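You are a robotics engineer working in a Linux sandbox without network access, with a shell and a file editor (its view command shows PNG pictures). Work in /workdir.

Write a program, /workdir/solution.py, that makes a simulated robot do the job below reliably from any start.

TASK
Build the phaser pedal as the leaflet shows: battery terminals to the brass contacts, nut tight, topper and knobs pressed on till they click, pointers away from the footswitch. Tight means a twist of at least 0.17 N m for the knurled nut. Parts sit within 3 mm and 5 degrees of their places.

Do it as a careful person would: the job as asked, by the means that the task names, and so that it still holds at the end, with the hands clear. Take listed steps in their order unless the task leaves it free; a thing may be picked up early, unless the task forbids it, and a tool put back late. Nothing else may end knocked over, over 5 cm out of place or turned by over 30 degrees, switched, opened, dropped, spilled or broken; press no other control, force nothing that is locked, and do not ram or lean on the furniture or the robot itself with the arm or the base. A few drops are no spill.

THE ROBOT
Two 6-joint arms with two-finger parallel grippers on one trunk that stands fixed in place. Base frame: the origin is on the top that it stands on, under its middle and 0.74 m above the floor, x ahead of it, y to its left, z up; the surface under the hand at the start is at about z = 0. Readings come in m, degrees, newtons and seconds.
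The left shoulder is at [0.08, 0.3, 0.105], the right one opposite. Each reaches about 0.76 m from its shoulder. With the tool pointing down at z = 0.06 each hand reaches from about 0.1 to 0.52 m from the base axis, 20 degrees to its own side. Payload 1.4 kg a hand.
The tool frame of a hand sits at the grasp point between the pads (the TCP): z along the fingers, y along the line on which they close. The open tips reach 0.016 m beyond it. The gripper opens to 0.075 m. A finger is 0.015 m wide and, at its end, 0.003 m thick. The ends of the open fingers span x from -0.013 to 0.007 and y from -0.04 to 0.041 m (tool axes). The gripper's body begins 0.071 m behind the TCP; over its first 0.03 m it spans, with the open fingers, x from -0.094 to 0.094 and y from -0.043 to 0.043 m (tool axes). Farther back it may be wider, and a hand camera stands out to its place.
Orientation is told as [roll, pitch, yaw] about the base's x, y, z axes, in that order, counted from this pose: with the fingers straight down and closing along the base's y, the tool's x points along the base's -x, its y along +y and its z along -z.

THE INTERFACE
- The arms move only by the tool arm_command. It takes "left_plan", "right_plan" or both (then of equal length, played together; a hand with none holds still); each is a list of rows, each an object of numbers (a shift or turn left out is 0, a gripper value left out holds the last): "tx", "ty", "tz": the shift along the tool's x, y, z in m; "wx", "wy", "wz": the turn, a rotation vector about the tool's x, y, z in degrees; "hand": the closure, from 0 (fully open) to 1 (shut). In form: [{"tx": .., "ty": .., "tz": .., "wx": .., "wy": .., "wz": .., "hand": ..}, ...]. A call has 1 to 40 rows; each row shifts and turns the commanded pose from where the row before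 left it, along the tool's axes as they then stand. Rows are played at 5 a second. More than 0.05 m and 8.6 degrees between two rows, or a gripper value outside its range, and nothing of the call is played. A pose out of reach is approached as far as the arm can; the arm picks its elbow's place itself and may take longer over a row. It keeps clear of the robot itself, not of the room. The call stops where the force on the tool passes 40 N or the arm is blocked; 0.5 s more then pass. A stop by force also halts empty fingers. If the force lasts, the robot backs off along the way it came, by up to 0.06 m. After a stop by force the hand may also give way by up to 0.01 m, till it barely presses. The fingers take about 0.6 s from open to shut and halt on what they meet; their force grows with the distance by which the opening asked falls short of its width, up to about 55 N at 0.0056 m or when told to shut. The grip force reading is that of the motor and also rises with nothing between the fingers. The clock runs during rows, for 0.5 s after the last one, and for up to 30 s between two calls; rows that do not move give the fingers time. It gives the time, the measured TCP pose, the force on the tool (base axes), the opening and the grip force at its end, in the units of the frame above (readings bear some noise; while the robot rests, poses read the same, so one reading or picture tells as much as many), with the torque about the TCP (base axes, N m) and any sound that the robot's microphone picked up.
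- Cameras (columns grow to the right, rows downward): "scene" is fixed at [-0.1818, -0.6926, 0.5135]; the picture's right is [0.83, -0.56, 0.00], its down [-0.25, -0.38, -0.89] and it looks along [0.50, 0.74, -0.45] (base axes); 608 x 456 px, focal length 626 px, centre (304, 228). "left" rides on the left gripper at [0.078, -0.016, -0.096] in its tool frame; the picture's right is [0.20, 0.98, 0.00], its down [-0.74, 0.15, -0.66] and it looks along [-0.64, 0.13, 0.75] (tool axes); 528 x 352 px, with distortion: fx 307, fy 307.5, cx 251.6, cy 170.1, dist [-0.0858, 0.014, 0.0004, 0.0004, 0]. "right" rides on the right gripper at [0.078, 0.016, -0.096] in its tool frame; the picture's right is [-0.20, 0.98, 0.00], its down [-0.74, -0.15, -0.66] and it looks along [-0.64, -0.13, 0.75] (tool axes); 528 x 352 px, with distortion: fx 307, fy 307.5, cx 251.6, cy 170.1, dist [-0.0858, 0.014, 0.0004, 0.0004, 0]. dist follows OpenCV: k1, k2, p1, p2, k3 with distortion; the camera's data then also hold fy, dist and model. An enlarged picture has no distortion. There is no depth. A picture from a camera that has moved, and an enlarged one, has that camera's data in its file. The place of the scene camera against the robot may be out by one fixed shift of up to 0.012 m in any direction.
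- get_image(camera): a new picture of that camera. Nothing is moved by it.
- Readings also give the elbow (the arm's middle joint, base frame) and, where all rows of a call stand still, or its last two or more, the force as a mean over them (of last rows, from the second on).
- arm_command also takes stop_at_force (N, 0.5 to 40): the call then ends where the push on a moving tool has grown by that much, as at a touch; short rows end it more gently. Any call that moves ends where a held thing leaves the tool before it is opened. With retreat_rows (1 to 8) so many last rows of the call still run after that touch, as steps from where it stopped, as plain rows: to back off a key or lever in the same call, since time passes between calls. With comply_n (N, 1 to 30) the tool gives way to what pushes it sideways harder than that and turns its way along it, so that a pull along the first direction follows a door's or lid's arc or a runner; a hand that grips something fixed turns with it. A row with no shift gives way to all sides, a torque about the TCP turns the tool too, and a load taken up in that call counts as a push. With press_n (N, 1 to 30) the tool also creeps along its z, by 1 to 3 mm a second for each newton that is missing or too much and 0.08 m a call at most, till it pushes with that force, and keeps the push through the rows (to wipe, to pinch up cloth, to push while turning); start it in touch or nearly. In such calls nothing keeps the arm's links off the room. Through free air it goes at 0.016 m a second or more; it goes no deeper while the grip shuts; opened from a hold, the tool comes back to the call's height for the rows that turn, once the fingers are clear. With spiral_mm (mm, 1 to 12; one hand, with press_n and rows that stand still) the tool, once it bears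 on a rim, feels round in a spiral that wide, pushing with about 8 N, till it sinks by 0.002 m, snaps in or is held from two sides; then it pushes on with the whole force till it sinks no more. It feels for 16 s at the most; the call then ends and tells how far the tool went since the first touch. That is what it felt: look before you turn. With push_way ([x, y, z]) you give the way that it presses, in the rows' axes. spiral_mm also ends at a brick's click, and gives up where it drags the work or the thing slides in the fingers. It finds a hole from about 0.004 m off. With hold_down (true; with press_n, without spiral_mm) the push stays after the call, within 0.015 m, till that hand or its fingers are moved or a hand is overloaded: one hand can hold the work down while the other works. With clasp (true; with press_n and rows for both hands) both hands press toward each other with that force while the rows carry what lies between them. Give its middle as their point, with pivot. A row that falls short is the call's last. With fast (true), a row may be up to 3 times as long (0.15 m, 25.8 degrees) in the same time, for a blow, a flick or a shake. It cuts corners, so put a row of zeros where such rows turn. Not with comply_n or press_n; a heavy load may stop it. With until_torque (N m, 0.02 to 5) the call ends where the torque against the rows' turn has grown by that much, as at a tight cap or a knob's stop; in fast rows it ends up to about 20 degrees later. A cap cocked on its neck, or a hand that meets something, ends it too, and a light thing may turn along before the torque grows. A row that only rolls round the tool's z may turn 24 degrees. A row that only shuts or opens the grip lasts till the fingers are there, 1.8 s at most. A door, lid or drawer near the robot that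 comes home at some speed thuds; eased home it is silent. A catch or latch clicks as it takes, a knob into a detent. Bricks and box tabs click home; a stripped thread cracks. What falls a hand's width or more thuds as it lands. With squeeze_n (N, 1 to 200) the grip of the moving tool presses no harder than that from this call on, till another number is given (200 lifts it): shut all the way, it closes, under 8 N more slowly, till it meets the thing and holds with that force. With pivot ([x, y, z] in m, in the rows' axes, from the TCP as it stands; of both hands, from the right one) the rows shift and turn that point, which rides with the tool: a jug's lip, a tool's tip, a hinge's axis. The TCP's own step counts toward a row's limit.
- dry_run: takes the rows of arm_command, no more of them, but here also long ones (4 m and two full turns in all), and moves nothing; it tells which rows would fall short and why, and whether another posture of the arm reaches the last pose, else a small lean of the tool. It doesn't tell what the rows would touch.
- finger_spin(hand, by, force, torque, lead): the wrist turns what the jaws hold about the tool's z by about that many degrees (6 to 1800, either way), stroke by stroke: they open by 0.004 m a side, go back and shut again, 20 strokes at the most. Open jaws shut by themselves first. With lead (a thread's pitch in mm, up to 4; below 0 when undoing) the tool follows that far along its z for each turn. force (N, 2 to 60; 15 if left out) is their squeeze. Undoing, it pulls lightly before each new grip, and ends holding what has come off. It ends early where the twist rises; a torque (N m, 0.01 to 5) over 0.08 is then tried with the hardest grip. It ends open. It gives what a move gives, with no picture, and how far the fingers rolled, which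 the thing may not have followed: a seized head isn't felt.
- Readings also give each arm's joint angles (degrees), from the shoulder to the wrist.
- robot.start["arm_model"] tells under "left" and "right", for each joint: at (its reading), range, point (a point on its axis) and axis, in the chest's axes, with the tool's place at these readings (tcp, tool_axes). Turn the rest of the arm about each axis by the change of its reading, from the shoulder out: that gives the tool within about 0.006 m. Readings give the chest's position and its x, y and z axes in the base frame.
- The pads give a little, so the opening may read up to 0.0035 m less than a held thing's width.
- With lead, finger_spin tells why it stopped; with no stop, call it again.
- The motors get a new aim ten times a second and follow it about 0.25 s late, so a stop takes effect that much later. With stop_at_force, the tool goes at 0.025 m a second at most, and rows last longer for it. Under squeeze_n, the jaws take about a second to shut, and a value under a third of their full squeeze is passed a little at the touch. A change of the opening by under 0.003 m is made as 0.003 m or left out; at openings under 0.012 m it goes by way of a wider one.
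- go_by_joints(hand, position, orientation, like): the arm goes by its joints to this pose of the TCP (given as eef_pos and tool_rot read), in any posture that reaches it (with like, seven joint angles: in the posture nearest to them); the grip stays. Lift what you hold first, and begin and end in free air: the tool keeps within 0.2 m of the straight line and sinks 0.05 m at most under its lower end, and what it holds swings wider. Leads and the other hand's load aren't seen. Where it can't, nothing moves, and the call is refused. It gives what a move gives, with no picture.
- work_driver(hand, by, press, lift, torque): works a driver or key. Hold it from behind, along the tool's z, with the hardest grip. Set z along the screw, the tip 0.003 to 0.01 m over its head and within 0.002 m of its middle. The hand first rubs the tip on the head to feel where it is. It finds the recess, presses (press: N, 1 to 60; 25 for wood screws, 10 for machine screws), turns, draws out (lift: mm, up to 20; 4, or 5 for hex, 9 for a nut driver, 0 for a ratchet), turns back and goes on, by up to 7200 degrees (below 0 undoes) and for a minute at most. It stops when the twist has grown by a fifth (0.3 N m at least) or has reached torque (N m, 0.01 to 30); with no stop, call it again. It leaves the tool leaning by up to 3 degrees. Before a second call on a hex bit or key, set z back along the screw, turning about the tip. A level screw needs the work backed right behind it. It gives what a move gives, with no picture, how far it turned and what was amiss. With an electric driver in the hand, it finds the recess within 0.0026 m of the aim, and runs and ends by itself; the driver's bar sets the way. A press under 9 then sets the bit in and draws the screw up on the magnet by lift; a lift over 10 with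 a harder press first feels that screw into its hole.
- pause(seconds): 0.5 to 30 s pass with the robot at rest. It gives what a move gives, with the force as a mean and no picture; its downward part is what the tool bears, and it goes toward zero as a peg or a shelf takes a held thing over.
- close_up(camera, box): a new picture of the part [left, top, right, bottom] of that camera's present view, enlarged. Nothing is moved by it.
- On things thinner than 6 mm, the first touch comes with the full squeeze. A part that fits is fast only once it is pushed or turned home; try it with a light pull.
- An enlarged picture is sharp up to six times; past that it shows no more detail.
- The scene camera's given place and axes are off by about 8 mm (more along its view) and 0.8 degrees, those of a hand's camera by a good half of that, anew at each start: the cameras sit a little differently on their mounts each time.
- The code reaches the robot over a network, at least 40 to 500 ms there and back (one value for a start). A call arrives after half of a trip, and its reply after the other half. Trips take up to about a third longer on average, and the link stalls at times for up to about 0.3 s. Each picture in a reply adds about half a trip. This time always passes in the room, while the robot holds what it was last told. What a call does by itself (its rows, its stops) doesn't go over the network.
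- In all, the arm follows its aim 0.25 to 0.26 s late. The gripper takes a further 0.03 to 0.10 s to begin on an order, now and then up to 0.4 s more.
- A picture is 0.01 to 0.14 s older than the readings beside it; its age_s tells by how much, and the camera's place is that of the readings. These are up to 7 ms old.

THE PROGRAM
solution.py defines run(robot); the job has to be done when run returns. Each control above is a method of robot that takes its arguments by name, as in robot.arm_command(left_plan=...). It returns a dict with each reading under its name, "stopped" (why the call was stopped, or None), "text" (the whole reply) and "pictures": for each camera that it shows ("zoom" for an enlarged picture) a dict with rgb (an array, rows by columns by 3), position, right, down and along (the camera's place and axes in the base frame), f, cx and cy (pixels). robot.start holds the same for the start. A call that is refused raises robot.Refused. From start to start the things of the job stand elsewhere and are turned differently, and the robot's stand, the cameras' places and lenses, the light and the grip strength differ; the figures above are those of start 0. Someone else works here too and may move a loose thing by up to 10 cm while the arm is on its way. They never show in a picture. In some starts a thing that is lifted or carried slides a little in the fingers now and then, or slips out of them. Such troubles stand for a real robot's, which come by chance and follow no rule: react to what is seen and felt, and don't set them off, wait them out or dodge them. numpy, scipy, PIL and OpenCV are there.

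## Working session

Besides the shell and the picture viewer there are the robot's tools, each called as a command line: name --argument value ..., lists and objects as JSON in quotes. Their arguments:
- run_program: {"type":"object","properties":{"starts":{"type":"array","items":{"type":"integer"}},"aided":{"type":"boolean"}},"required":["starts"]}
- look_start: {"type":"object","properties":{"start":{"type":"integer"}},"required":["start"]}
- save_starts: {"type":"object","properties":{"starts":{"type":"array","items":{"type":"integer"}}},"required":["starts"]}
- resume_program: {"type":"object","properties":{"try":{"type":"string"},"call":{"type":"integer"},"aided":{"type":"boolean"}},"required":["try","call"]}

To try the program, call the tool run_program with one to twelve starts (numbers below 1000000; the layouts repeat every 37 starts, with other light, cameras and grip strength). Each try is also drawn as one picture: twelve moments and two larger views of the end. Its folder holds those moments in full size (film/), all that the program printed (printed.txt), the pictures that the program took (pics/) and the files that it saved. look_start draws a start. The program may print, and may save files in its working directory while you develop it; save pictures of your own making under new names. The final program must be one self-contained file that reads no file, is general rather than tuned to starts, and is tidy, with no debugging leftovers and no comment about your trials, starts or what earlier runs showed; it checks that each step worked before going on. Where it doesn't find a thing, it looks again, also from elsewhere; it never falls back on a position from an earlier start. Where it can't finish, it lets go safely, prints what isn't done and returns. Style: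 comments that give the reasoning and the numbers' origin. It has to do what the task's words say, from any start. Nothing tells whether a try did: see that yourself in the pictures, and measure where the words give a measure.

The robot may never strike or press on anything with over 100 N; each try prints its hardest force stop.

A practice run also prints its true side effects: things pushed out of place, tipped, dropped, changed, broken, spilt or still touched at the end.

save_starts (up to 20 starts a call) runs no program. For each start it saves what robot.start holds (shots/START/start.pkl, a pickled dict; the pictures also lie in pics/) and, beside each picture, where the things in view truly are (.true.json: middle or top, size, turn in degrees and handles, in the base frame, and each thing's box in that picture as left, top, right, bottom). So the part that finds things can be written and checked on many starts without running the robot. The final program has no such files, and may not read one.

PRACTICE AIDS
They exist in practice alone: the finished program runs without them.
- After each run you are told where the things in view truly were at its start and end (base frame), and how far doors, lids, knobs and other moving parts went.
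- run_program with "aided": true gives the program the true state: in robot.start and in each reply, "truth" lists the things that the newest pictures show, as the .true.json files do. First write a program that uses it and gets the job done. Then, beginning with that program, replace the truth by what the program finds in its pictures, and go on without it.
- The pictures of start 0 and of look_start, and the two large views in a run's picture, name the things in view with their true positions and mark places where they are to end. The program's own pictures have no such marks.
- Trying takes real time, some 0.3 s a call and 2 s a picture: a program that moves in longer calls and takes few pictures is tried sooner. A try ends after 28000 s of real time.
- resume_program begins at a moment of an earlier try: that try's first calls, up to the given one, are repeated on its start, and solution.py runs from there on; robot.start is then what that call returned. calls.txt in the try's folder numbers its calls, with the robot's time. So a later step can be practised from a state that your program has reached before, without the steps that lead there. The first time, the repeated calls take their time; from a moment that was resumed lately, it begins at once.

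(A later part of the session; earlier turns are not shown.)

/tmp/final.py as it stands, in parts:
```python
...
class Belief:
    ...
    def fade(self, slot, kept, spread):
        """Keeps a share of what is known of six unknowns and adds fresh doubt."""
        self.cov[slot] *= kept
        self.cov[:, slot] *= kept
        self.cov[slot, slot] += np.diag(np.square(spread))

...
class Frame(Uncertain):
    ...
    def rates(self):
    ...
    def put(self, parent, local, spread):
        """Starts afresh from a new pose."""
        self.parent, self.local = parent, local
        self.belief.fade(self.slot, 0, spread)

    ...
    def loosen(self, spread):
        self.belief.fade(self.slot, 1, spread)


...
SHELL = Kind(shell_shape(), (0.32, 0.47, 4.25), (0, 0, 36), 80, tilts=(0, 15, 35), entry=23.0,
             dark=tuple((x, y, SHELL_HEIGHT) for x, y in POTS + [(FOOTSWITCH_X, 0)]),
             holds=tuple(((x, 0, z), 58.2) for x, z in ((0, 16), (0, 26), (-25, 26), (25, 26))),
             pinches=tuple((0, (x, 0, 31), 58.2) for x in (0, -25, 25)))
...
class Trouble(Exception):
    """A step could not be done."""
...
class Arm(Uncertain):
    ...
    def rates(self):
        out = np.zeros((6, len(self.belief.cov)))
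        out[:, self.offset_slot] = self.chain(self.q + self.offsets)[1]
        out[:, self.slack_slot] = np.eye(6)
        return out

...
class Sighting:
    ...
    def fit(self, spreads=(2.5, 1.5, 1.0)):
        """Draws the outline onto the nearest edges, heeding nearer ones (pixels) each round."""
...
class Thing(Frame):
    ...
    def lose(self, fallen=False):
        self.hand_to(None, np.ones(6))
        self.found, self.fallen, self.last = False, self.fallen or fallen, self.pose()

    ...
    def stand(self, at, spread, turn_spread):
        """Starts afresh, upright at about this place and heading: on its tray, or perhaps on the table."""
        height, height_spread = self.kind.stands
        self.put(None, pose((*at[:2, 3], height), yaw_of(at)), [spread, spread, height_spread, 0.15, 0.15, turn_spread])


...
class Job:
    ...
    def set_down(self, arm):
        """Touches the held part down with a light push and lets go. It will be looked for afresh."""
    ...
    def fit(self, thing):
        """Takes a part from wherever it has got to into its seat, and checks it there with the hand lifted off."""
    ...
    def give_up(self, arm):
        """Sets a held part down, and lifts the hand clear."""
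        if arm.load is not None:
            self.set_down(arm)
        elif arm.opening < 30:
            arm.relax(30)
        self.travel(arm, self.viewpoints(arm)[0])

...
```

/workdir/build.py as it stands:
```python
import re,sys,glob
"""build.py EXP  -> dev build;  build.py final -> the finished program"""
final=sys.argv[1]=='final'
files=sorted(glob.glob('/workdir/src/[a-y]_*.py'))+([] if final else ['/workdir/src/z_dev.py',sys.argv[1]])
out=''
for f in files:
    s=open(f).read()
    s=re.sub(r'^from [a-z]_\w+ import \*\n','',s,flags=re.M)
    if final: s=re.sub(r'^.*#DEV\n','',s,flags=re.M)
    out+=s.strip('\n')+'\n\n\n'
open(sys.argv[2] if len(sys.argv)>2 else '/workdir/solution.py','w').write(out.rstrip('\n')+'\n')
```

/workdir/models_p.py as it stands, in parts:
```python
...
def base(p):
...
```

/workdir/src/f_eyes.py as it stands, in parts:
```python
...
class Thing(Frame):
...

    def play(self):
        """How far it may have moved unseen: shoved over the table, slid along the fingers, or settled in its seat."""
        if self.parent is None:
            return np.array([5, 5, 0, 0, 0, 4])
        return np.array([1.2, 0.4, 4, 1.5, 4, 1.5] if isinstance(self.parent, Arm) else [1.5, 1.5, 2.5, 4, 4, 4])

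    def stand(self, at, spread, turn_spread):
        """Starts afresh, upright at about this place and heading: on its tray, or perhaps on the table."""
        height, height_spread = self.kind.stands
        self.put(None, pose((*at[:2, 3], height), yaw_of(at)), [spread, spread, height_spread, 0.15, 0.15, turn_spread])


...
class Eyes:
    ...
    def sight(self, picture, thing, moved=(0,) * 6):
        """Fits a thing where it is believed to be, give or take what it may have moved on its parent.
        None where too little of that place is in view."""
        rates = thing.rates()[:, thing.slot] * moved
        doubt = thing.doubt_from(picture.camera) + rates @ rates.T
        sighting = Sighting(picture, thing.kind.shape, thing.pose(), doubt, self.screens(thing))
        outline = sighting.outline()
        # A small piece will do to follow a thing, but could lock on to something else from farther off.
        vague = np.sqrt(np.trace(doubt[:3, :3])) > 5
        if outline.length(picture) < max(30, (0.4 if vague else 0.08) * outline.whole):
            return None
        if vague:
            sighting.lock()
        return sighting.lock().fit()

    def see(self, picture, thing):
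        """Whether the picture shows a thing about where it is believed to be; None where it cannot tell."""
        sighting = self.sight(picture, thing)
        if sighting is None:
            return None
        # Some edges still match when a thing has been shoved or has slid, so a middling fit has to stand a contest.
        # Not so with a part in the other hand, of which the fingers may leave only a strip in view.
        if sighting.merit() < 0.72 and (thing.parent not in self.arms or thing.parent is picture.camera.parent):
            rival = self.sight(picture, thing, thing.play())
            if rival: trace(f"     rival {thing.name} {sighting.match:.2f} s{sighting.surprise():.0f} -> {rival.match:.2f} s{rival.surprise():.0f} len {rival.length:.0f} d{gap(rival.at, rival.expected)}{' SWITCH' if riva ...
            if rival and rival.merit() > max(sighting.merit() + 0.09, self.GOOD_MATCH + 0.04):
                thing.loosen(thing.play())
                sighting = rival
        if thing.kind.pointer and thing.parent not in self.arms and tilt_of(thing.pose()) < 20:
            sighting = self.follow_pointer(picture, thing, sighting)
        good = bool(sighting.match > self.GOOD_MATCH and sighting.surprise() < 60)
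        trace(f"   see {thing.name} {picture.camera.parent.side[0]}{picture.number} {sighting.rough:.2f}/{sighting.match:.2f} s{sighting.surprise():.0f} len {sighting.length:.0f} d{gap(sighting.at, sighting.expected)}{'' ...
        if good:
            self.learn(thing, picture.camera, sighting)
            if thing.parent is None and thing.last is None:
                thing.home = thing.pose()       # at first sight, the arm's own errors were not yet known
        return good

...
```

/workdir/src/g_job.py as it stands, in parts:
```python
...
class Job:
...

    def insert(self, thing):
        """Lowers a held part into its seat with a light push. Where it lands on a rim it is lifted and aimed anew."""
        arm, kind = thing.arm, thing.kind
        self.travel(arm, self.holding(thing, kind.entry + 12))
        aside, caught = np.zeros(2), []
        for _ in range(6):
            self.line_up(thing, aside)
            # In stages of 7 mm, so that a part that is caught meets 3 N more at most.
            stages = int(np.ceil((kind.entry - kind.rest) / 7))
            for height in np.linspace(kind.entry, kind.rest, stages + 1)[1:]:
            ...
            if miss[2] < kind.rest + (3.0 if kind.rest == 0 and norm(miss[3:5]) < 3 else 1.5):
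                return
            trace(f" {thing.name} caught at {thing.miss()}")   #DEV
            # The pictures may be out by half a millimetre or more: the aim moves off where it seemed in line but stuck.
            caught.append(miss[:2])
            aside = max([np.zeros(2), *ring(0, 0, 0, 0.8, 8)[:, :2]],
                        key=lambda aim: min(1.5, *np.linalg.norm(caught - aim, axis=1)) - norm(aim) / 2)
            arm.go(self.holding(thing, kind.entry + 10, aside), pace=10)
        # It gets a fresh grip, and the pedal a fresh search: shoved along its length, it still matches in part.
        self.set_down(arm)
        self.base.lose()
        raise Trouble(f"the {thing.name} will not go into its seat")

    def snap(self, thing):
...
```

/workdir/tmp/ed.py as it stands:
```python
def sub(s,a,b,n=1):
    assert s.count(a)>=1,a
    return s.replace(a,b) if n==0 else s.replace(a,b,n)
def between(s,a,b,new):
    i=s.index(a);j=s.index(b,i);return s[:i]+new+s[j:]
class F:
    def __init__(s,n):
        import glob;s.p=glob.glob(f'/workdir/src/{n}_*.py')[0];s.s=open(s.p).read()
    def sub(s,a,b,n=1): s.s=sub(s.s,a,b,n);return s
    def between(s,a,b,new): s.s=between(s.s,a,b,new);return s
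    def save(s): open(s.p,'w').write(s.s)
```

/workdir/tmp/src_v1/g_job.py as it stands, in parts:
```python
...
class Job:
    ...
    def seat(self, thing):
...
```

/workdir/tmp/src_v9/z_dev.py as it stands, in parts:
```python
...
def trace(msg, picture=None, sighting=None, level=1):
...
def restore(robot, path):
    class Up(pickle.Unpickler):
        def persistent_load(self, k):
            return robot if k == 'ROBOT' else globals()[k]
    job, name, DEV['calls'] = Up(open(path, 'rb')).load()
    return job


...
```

```bash
cd /workdir; cp -r src tmp/src_v10; cd tmp; cat > e61.py <<'E'
from ed import *
f=F('f')
f.between('    def play(self):','    def stand(self','''    def mover(self):
        """What moves when it is pushed: the shell, once it is on, takes the whole pedal along."""
        return self.parent if self.done and self.kind is SHELL else self

    def play(self):
        """How far that may have moved unseen: shoved over the table, slid along the fingers, or settled in its seat.
        A fitted part neither rises nor leans; else the base plate's edge could pass for the shell's."""
        if self.parent is None:
            return np.array([5, 5, 0, 0, 0, 4])
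        if self.done:
            return np.array([1, 1, 0.3, 0.5, 0.5, 1.5] if self.mover() is self else [2.5, 2.5, 0, 0, 0, 4])
        return np.array([1.2, 0.4, 4, 1.5, 4, 1.5] if isinstance(self.parent, Arm) else [1.5, 1.5, 2.5, 4, 4, 4])

''')
f.sub("give or take what it may have moved on its parent.","give or take what it may have moved.")
f.sub("rates = thing.rates()[:, thing.slot] * moved","rates = thing.rates()[:, thing.mover().slot] * moved")
f.sub("thing.loosen(thing.play())","thing.mover().loosen(thing.play())")
f.save()
g=F('g')
g.sub('''        # It gets a fresh grip, and the pedal a fresh search: shoved along its length, it still matches in part.
        self.set_down(arm)
        self.base.lose()
        raise Trouble(f"the {thing.name} will not go into its seat")
''','''        self.start_afresh()
        self.set_down(arm)
        raise Trouble(f"the {thing.name} will not go into its seat")
'''.replace('''        self.start_afresh()
        self.set_down(arm)
''','''        self.set_down(arm)
        self.start_afresh()
'''))
g.sub('''    def insert(self, thing):
''','''    def start_afresh(self):
        """Where a part looks in line but will not go in, wrong fits may have misled the belief: a pedal that has been
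        shoved along its length still matches in part. So it is sought anew, with the arms' errors put in some doubt."""
        for part in (self.board, self.shell):
            if part.done:
                part.put(self.base, part.seat, [0.4, 0.4, 0.2, 0.2, 0.2, 0.4])
        for arm in self.arms:
            arm.belief.fade(arm.offset_slot, 1, np.full(6, 0.25))
            arm.camera.loosen([1, 1, 1, 0.1, 0.1, 0.1])
        self.base.lose()

    def insert(self, thing):
''')
g.save()
E
python3 e61.py; cd ..; cat > tmp/expk.py <<'E'
def main(robot):
    late = robot.start['time_s'] > 400
    job = restore(robot, '/workdir/runs/055_start340/ck384.pkl' if late else '/workdir/runs/055_start340/ck224.pkl')
    for part in job.parts[:8]:
        for _ in range(3):
            try:
                for arm in job.arms:
                    if arm.load is not None and job.base.found:
                        job.give_up(arm)
                if not part.done:
                    job.fit(part)
            except Trouble as trouble:
                print(f"Trying again: {trouble}.")
                trace(f"  TROUBLE {trouble}")
    print([(p.name, p.done) for p in job.parts[5:8]])
E
python3 build.py tmp/expk.py; awk 'length>120' src/[a-h]_*.py | grep -v DEV
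```

```text
(no output)
```

resume_program --try "055_start340" --call 224

```text
start 340: the program ran to its end; ended at 543 s after 191 calls; force stops 0; side effects: none; picture: runs/056_start340/film.png
truly, at the start (base frame, m): pedal base middle [0.285, -0.066, 0.034], turned -67.0 degrees; pedal jack middle [0.228, 0.221, 0.016], turned -94.0 degrees; pedal jack middle [0.282, 0.218, 0.016], turned -94.0 degrees; block battery middle [0.343, 0.173, 0.015], turned -94.0 degrees; phaser circuit board middle [0.243, 0.15, 0.032], turned -94.0 degrees; pedal shell middle [0.299, -0.204, 0.027], turned -96.0 degrees; knurled nut middle [0.234, -0.255, 0.011], turned -6.0 degrees; footswitch topper middle [0.259, -0.302, 0.013], turned -6.0 degrees; pointer knob middle [0.293, -0.262, 0.015], turned -96.0 degrees; pointer knob middle [0.318, -0.309, 0.015], turned -96.0 degrees; pointer knob middle [0.353, -0.268, 0.015], turned -96.0 degrees; teal band t-shirt middle [0.513, -0.321, 0.032], its own corners (two of the hem, then the upper outer ends) [[0.434, -0.325, 0.001], [0.506, -0.317, 0.001], [0.562, -0.419, 0.001], [0.458, -0.244, 0.001]], the middle of its top edge [0.597, -0.343, 0.005], 21% lying open; pedal hardware board middle [0.295, -0.244, 0.005], turned -96.0 degrees; pedal leaflet middle [0.593, 0.259, 0.133], turned -89.0 degrees; pedal electronics board middle [0.285, 0.177, 0.008], turned -94.0 degrees; kitchen scale middle [0.28, 0.7, 0.149], turned -90.0 degrees
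truly, at the end (base frame, m): pedal base middle [0.283, -0.065, 0.034], turned -68.0 degrees; pedal jack middle [0.303, -0.037, 0.017], turned 112.0 degrees; phaser circuit board middle [0.313, -0.053, 0.044], turned -68.0 degrees; pedal shell middle [0.283, -0.065, 0.028], turned -68.0 degrees; knurled nut middle [0.238, -0.083, 0.053], turned -4.0 degrees; footswitch topper middle [0.238, -0.083, 0.066], turned 21.0 degrees; pointer knob middle [0.293, -0.262, 0.015], turned -96.0 degrees; pointer knob middle [0.318, -0.309, 0.015], turned -96.0 degrees; pointer knob middle [0.301, -0.058, 0.059], turned -68.0 degrees; pedal hardware board middle [0.295, -0.244, 0.005], turned -96.0 degrees; pedal electronics board middle [0.285, 0.177, 0.008], turned -94.0 degrees; teal band t-shirt middle [0.513, -0.321, 0.032], its own corners (two of the hem, then the upper outer ends) [[0.434, -0.325, 0.001], [0.506, -0.317, 0.001], [0.562, -0.419, 0.001], [0.458, -0.244, 0.001]], the middle of its top edge [0.597, -0.343, 0.005], 21% lying open; pedal leaflet middle [0.593, 0.259, 0.133], turned -89.0 degrees
[('nut', True), ('topper', True), ('black knob', True)]
real 348.9543228149414 cpu 12.054712199
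```

resume_program --try "055_start340" --call 384

```text
start 340: the program ran to its end; ended at 702 s after 177 calls; force stops 0; side effects: none; picture: runs/057_start340/film.png
truly, at the start (base frame, m): pedal base middle [0.285, -0.066, 0.034], turned -67.0 degrees; pedal jack middle [0.228, 0.221, 0.016], turned -94.0 degrees; pedal jack middle [0.282, 0.218, 0.016], turned -94.0 degrees; block battery middle [0.343, 0.173, 0.015], turned -94.0 degrees; phaser circuit board middle [0.243, 0.15, 0.032], turned -94.0 degrees; pedal shell middle [0.299, -0.204, 0.027], turned -96.0 degrees; knurled nut middle [0.234, -0.255, 0.011], turned -6.0 degrees; footswitch topper middle [0.259, -0.302, 0.013], turned -6.0 degrees; pointer knob middle [0.293, -0.262, 0.015], turned -96.0 degrees; pointer knob middle [0.318, -0.309, 0.015], turned -96.0 degrees; pointer knob middle [0.353, -0.268, 0.015], turned -96.0 degrees; teal band t-shirt middle [0.513, -0.321, 0.032], its own corners (two of the hem, then the upper outer ends) [[0.434, -0.325, 0.001], [0.506, -0.317, 0.001], [0.562, -0.419, 0.001], [0.458, -0.244, 0.001]], the middle of its top edge [0.597, -0.343, 0.005], 21% lying open; pedal hardware board middle [0.295, -0.244, 0.005], turned -96.0 degrees; pedal leaflet middle [0.593, 0.259, 0.133], turned -89.0 degrees; pedal electronics board middle [0.285, 0.177, 0.008], turned -94.0 degrees; kitchen scale middle [0.28, 0.7, 0.149], turned -90.0 degrees
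truly, at the end (base frame, m): pedal base middle [0.284, -0.065, 0.034], turned -68.0 degrees; pedal jack middle [0.303, -0.037, 0.017], turned 112.0 degrees; phaser circuit board middle [0.313, -0.053, 0.044], turned -68.0 degrees; pedal shell middle [0.283, -0.064, 0.028], turned -68.0 degrees; knurled nut middle [0.238, -0.083, 0.053], turned -6.0 degrees; footswitch topper middle [0.238, -0.083, 0.066], turned 21.0 degrees; pointer knob middle [0.293, -0.262, 0.015], turned -96.0 degrees; pointer knob middle [0.318, -0.309, 0.015], turned -96.0 degrees; pointer knob middle [0.301, -0.058, 0.059], turned -68.0 degrees; pedal hardware board middle [0.295, -0.244, 0.005], turned -96.0 degrees; pedal electronics board middle [0.285, 0.177, 0.008], turned -94.0 degrees; teal band t-shirt middle [0.513, -0.321, 0.032], its own corners (two of the hem, then the upper outer ends) [[0.434, -0.325, 0.001], [0.506, -0.317, 0.001], [0.562, -0.419, 0.001], [0.458, -0.244, 0.001]], the middle of its top edge [0.597, -0.343, 0.005], 21% lying open; pedal leaflet middle [0.593, 0.259, 0.133], turned -89.0 degrees
Trying again: the black knob will not go into its seat.
[('nut', True), ('topper', True), ('black knob', True)]
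real 258.6268103122711 cpu 21.606285734
```

```bash
cd /workdir; for r in 056 057; do echo == $r; grep -E "caught|TROUBLE|done |SWITCH|FAILED|found" runs/${r}_start340/trace.txt | grep -v CHECK | cut -c1-130 | sed 's/  */ /g' | tail -24; done; awk '$1>=238 && $1<=245' runs/056_start340/trace.txt | cut -c1-130 | sed 's/  */ /g'
```

```text
== 056
239 288.8 rival shell 0.70 s44 -> 0.85 s5 len 250 d[ 2.76 1.75 -0.05 0.05 -0.16 0.56] SWITCH
239 288.8 see nut l7 0.07/0.35 s10 len 41 d[-0.73 -0.36 1.58 -0.19 0.15 -0.14] FAILED
241 291.5 rival shell 0.51 s16 -> 0.79 s3 len 283 d[-2.86 -2.14 0.35 -0.06 0.09 -0.47] SWITCH
343 459.3 done nut [ -0.07 0.06 -0.36 0.1 0. -26.18]
382 502.9 done topper [-0.05 0.02 -0.24 -0.71 -0.37 -0.39]
415 541.8 done black knob [ 0.12 -0.38 -0.34 -0.07 0.19 -0.15]
== 057
399 526.1 rival circuit board 0.23 s2 -> 0.78 s11 len 73 d[ 3.53 2.26 -0.18 -0.25 0.37 -0.52] SWITCH
399 526.1 see black knob l7 0.32/0.55 s1 len 43 d[ 0.45 0.72 -0.25 0.13 -0.06 0.08] FAILED
401 528.8 rival shell 0.26 s9 -> 0.74 s8 len 275 d[ 0.75 -5.87 -0.88 -0.14 0.05 -0.87] SWITCH
402 528.8 see black knob l9 0.22/0.52 s16 len 43 d[ 1. 0.61 -1.11 -0.31 0.18 0.01] FAILED
405 531.6 see black knob l11 0.23/0.53 s15 len 45 d[ 1.08 0.45 -1.46 -0.32 0.11 -0.04] FAILED
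408 534.4 see black knob l13 0.21/0.50 s15 len 44 d[ 1.03 0.45 -1.33 -0.28 0.11 -0.02] FAILED
411 538.3 see black knob l15 0.22/0.51 s12 len 44 d[ 0.97 0.47 -1.14 -0.18 0.2 -0.03] FAILED
411 538.3 black knob caught at [ 0.57 0.22 14.47 0.26 -0.57 -0.01]
413 541.2 rival shell 0.73 s7 -> 0.83 s6 len 241 d[ 5.74 1.86 -0.08 -0.02 -0.08 0.09] SWITCH
414 541.2 rival shell 0.54 s4 -> 0.67 s6 len 420 d[-5.49 -1.67 0.11 -0.04 0.03 -0.01] SWITCH
414 541.2 see black knob l17 0.20/0.55 s30 len 45 d[-2.02 -1.84 0.97 -0.01 -0.01 -0.07] FAILED
416 544.0 rival shell 0.73 s7 -> 0.83 s7 len 264 d[ 5.82 1.52 -0.53 -0.03 -0.1 -0.07] SWITCH
417 544.0 rival shell 0.57 s14 -> 0.68 s5 len 418 d[-5.4 -1.32 0.12 -0.04 0.02 0.14] SWITCH
419 546.8 rival shell 0.83 s51 -> 0.84 s3 len 244 d[ 3.5 0.39 -0.33 -0.04 -0.06 0.04] SWITCH
432 558.6 black knob caught at [-0.34 0.38 14.2 0.37 -0.46 -0.09]
447 573.6 black knob caught at [ 0.18 -1.61 11.12 -0.21 0.1 -0.18]
465 591.2 black knob caught at [-0.65 -0.21 14.49 0.03 -0.37 0.07]
480 605.9 black knob caught at [-0.65 0.14 14.59 -0.01 0.08 -0.11]
501 625.9 black knob caught at [-0.06 0.92 14.7 0.41 -0.44 -0.03]
511 642.4 TROUBLE the black knob will not go into its seat
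514 642.4 found base l79 0.49/0.77 at [280.99 -58.4 1.57] 23.4
525 656.5 found fallen black knob r81 0.32/0.74 at [ 353.12 -261.35 4.81] t0 y-4.5
542 678.8 rival shell 0.70 s7 -> 0.85 s5 len 281 d[-7.38 2.22 0.24 0.02 0.23 0.26] SWITCH
561 700.8 done black knob [-0.03 -0.39 -0.26 -0.33 0.08 0.09]
238 288.8 see shell r6 0.46/0.81 s5 len 242 d[-1.72 -0.72 0.08 0.11 -0.12 0.07]
238 288.8 see base r6 0.22/0.77 s17 len 144 d[ 0.6 0.55 -0.52 0.21 -0.14 -0.2 ]
238 288.8 see nut r6 0.56/0.82 s0 len 116 d[-0. 0.02 -0.05 -0.01 0.08 -0.06]
239 288.8 rival shell 0.70 s44 -> 0.85 s5 len 250 d[ 2.76 1.75 -0.05 0.05 -0.16 0.56] SWITCH
239 288.8 see shell l7 0.48/0.85 s5 len 250 d[ 2.76 1.75 -0.05 0.05 -0.16 0.56]
239 288.8 see nut l7 0.07/0.35 s10 len 41 d[-0.73 -0.36 1.58 -0.19 0.15 -0.14] FAILED
239 288.8 watch nut: miss [-2.35 1.8 37.58 0.36 0.32 -0.53] doubt [0.5 0.45 0.47 0.43 0.34 0.64]
241 291.5 rival shell 0.51 s16 -> 0.79 s3 len 283 d[-2.86 -2.14 0.35 -0.06 0.09 -0.47] SWITCH
241 291.5 see shell r8 0.43/0.79 s3 len 283 d[-2.86 -2.14 0.35 -0.06 0.09 -0.47]
241 291.5 see base r8 0.23/0.76 s10 len 141 d[ 0.44 0.35 -0.42 0.08 -0.06 0.02]
241 291.5 see nut r8 0.56/0.83 s0 len 116 d[-0.03 0. 0.01 0.03 0.05 -0.03]
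242 291.5 see shell l9 0.29/0.85 s37 len 248 d[ 2.48 1.88 -0.07 0.03 -0.09 0.42]
242 291.5 see nut l9 0.42/0.79 s4 len 52 d[ 0.41 0.32 -0.62 -0.21 -0.03 0.05]
242 291.5 watch nut: miss [ 3.25 1.55 31.58 0.03 -0.06 0.48] doubt [0.17 0.13 0.16 0.33 0.26 0.49]
244 294.3 see shell r10 0.48/0.80 s3 len 195 d[ 0.06 -0.28 -0.06 -0.02 -0.01 -0.21]
244 294.3 see nut r10 0.54/0.81 s0 len 115 d[-0.05 -0.01 0.07 -0.07 0. -0.03]
245 294.3 see shell l11 0.47/0.84 s2 len 243 d[ 0.15 0.03 -0.11 0.04 -0. 0.12]
245 294.3 see nut l11 0.47/0.80 s1 len 45 d[-0.2 0.02 0.28 -0.06 0.02 0.03]
245 294.3 watch nut: miss [ 0.3 0.6 24.69 0.11 0.01 0. ] doubt [0.18 0.15 0.17 0.29 0.24 0.43]
```

```bash
cd /workdir && python3 build.py final && python3 build.py final /tmp/final.py && python3 tmp/unused.py; grep -n "trace(\|DEV\|checkpoint\|pickle\|open(" solution.py; awk 'length>120' solution.py | wc -l; wc -l solution.py; python3 -m py_compile solution.py && echo ok; cmp solution.py /tmp/final.py && echo same
```

```text
undefined set()
1104:        vague = np.sqrt(np.trace(doubt[:3, :3])) > 5
1150:        margin = 6 + 2 * np.sqrt(np.trace(things[0].doubt_from(arm.camera)[:3, :3]))
0
2038 solution.py
ok
same
```

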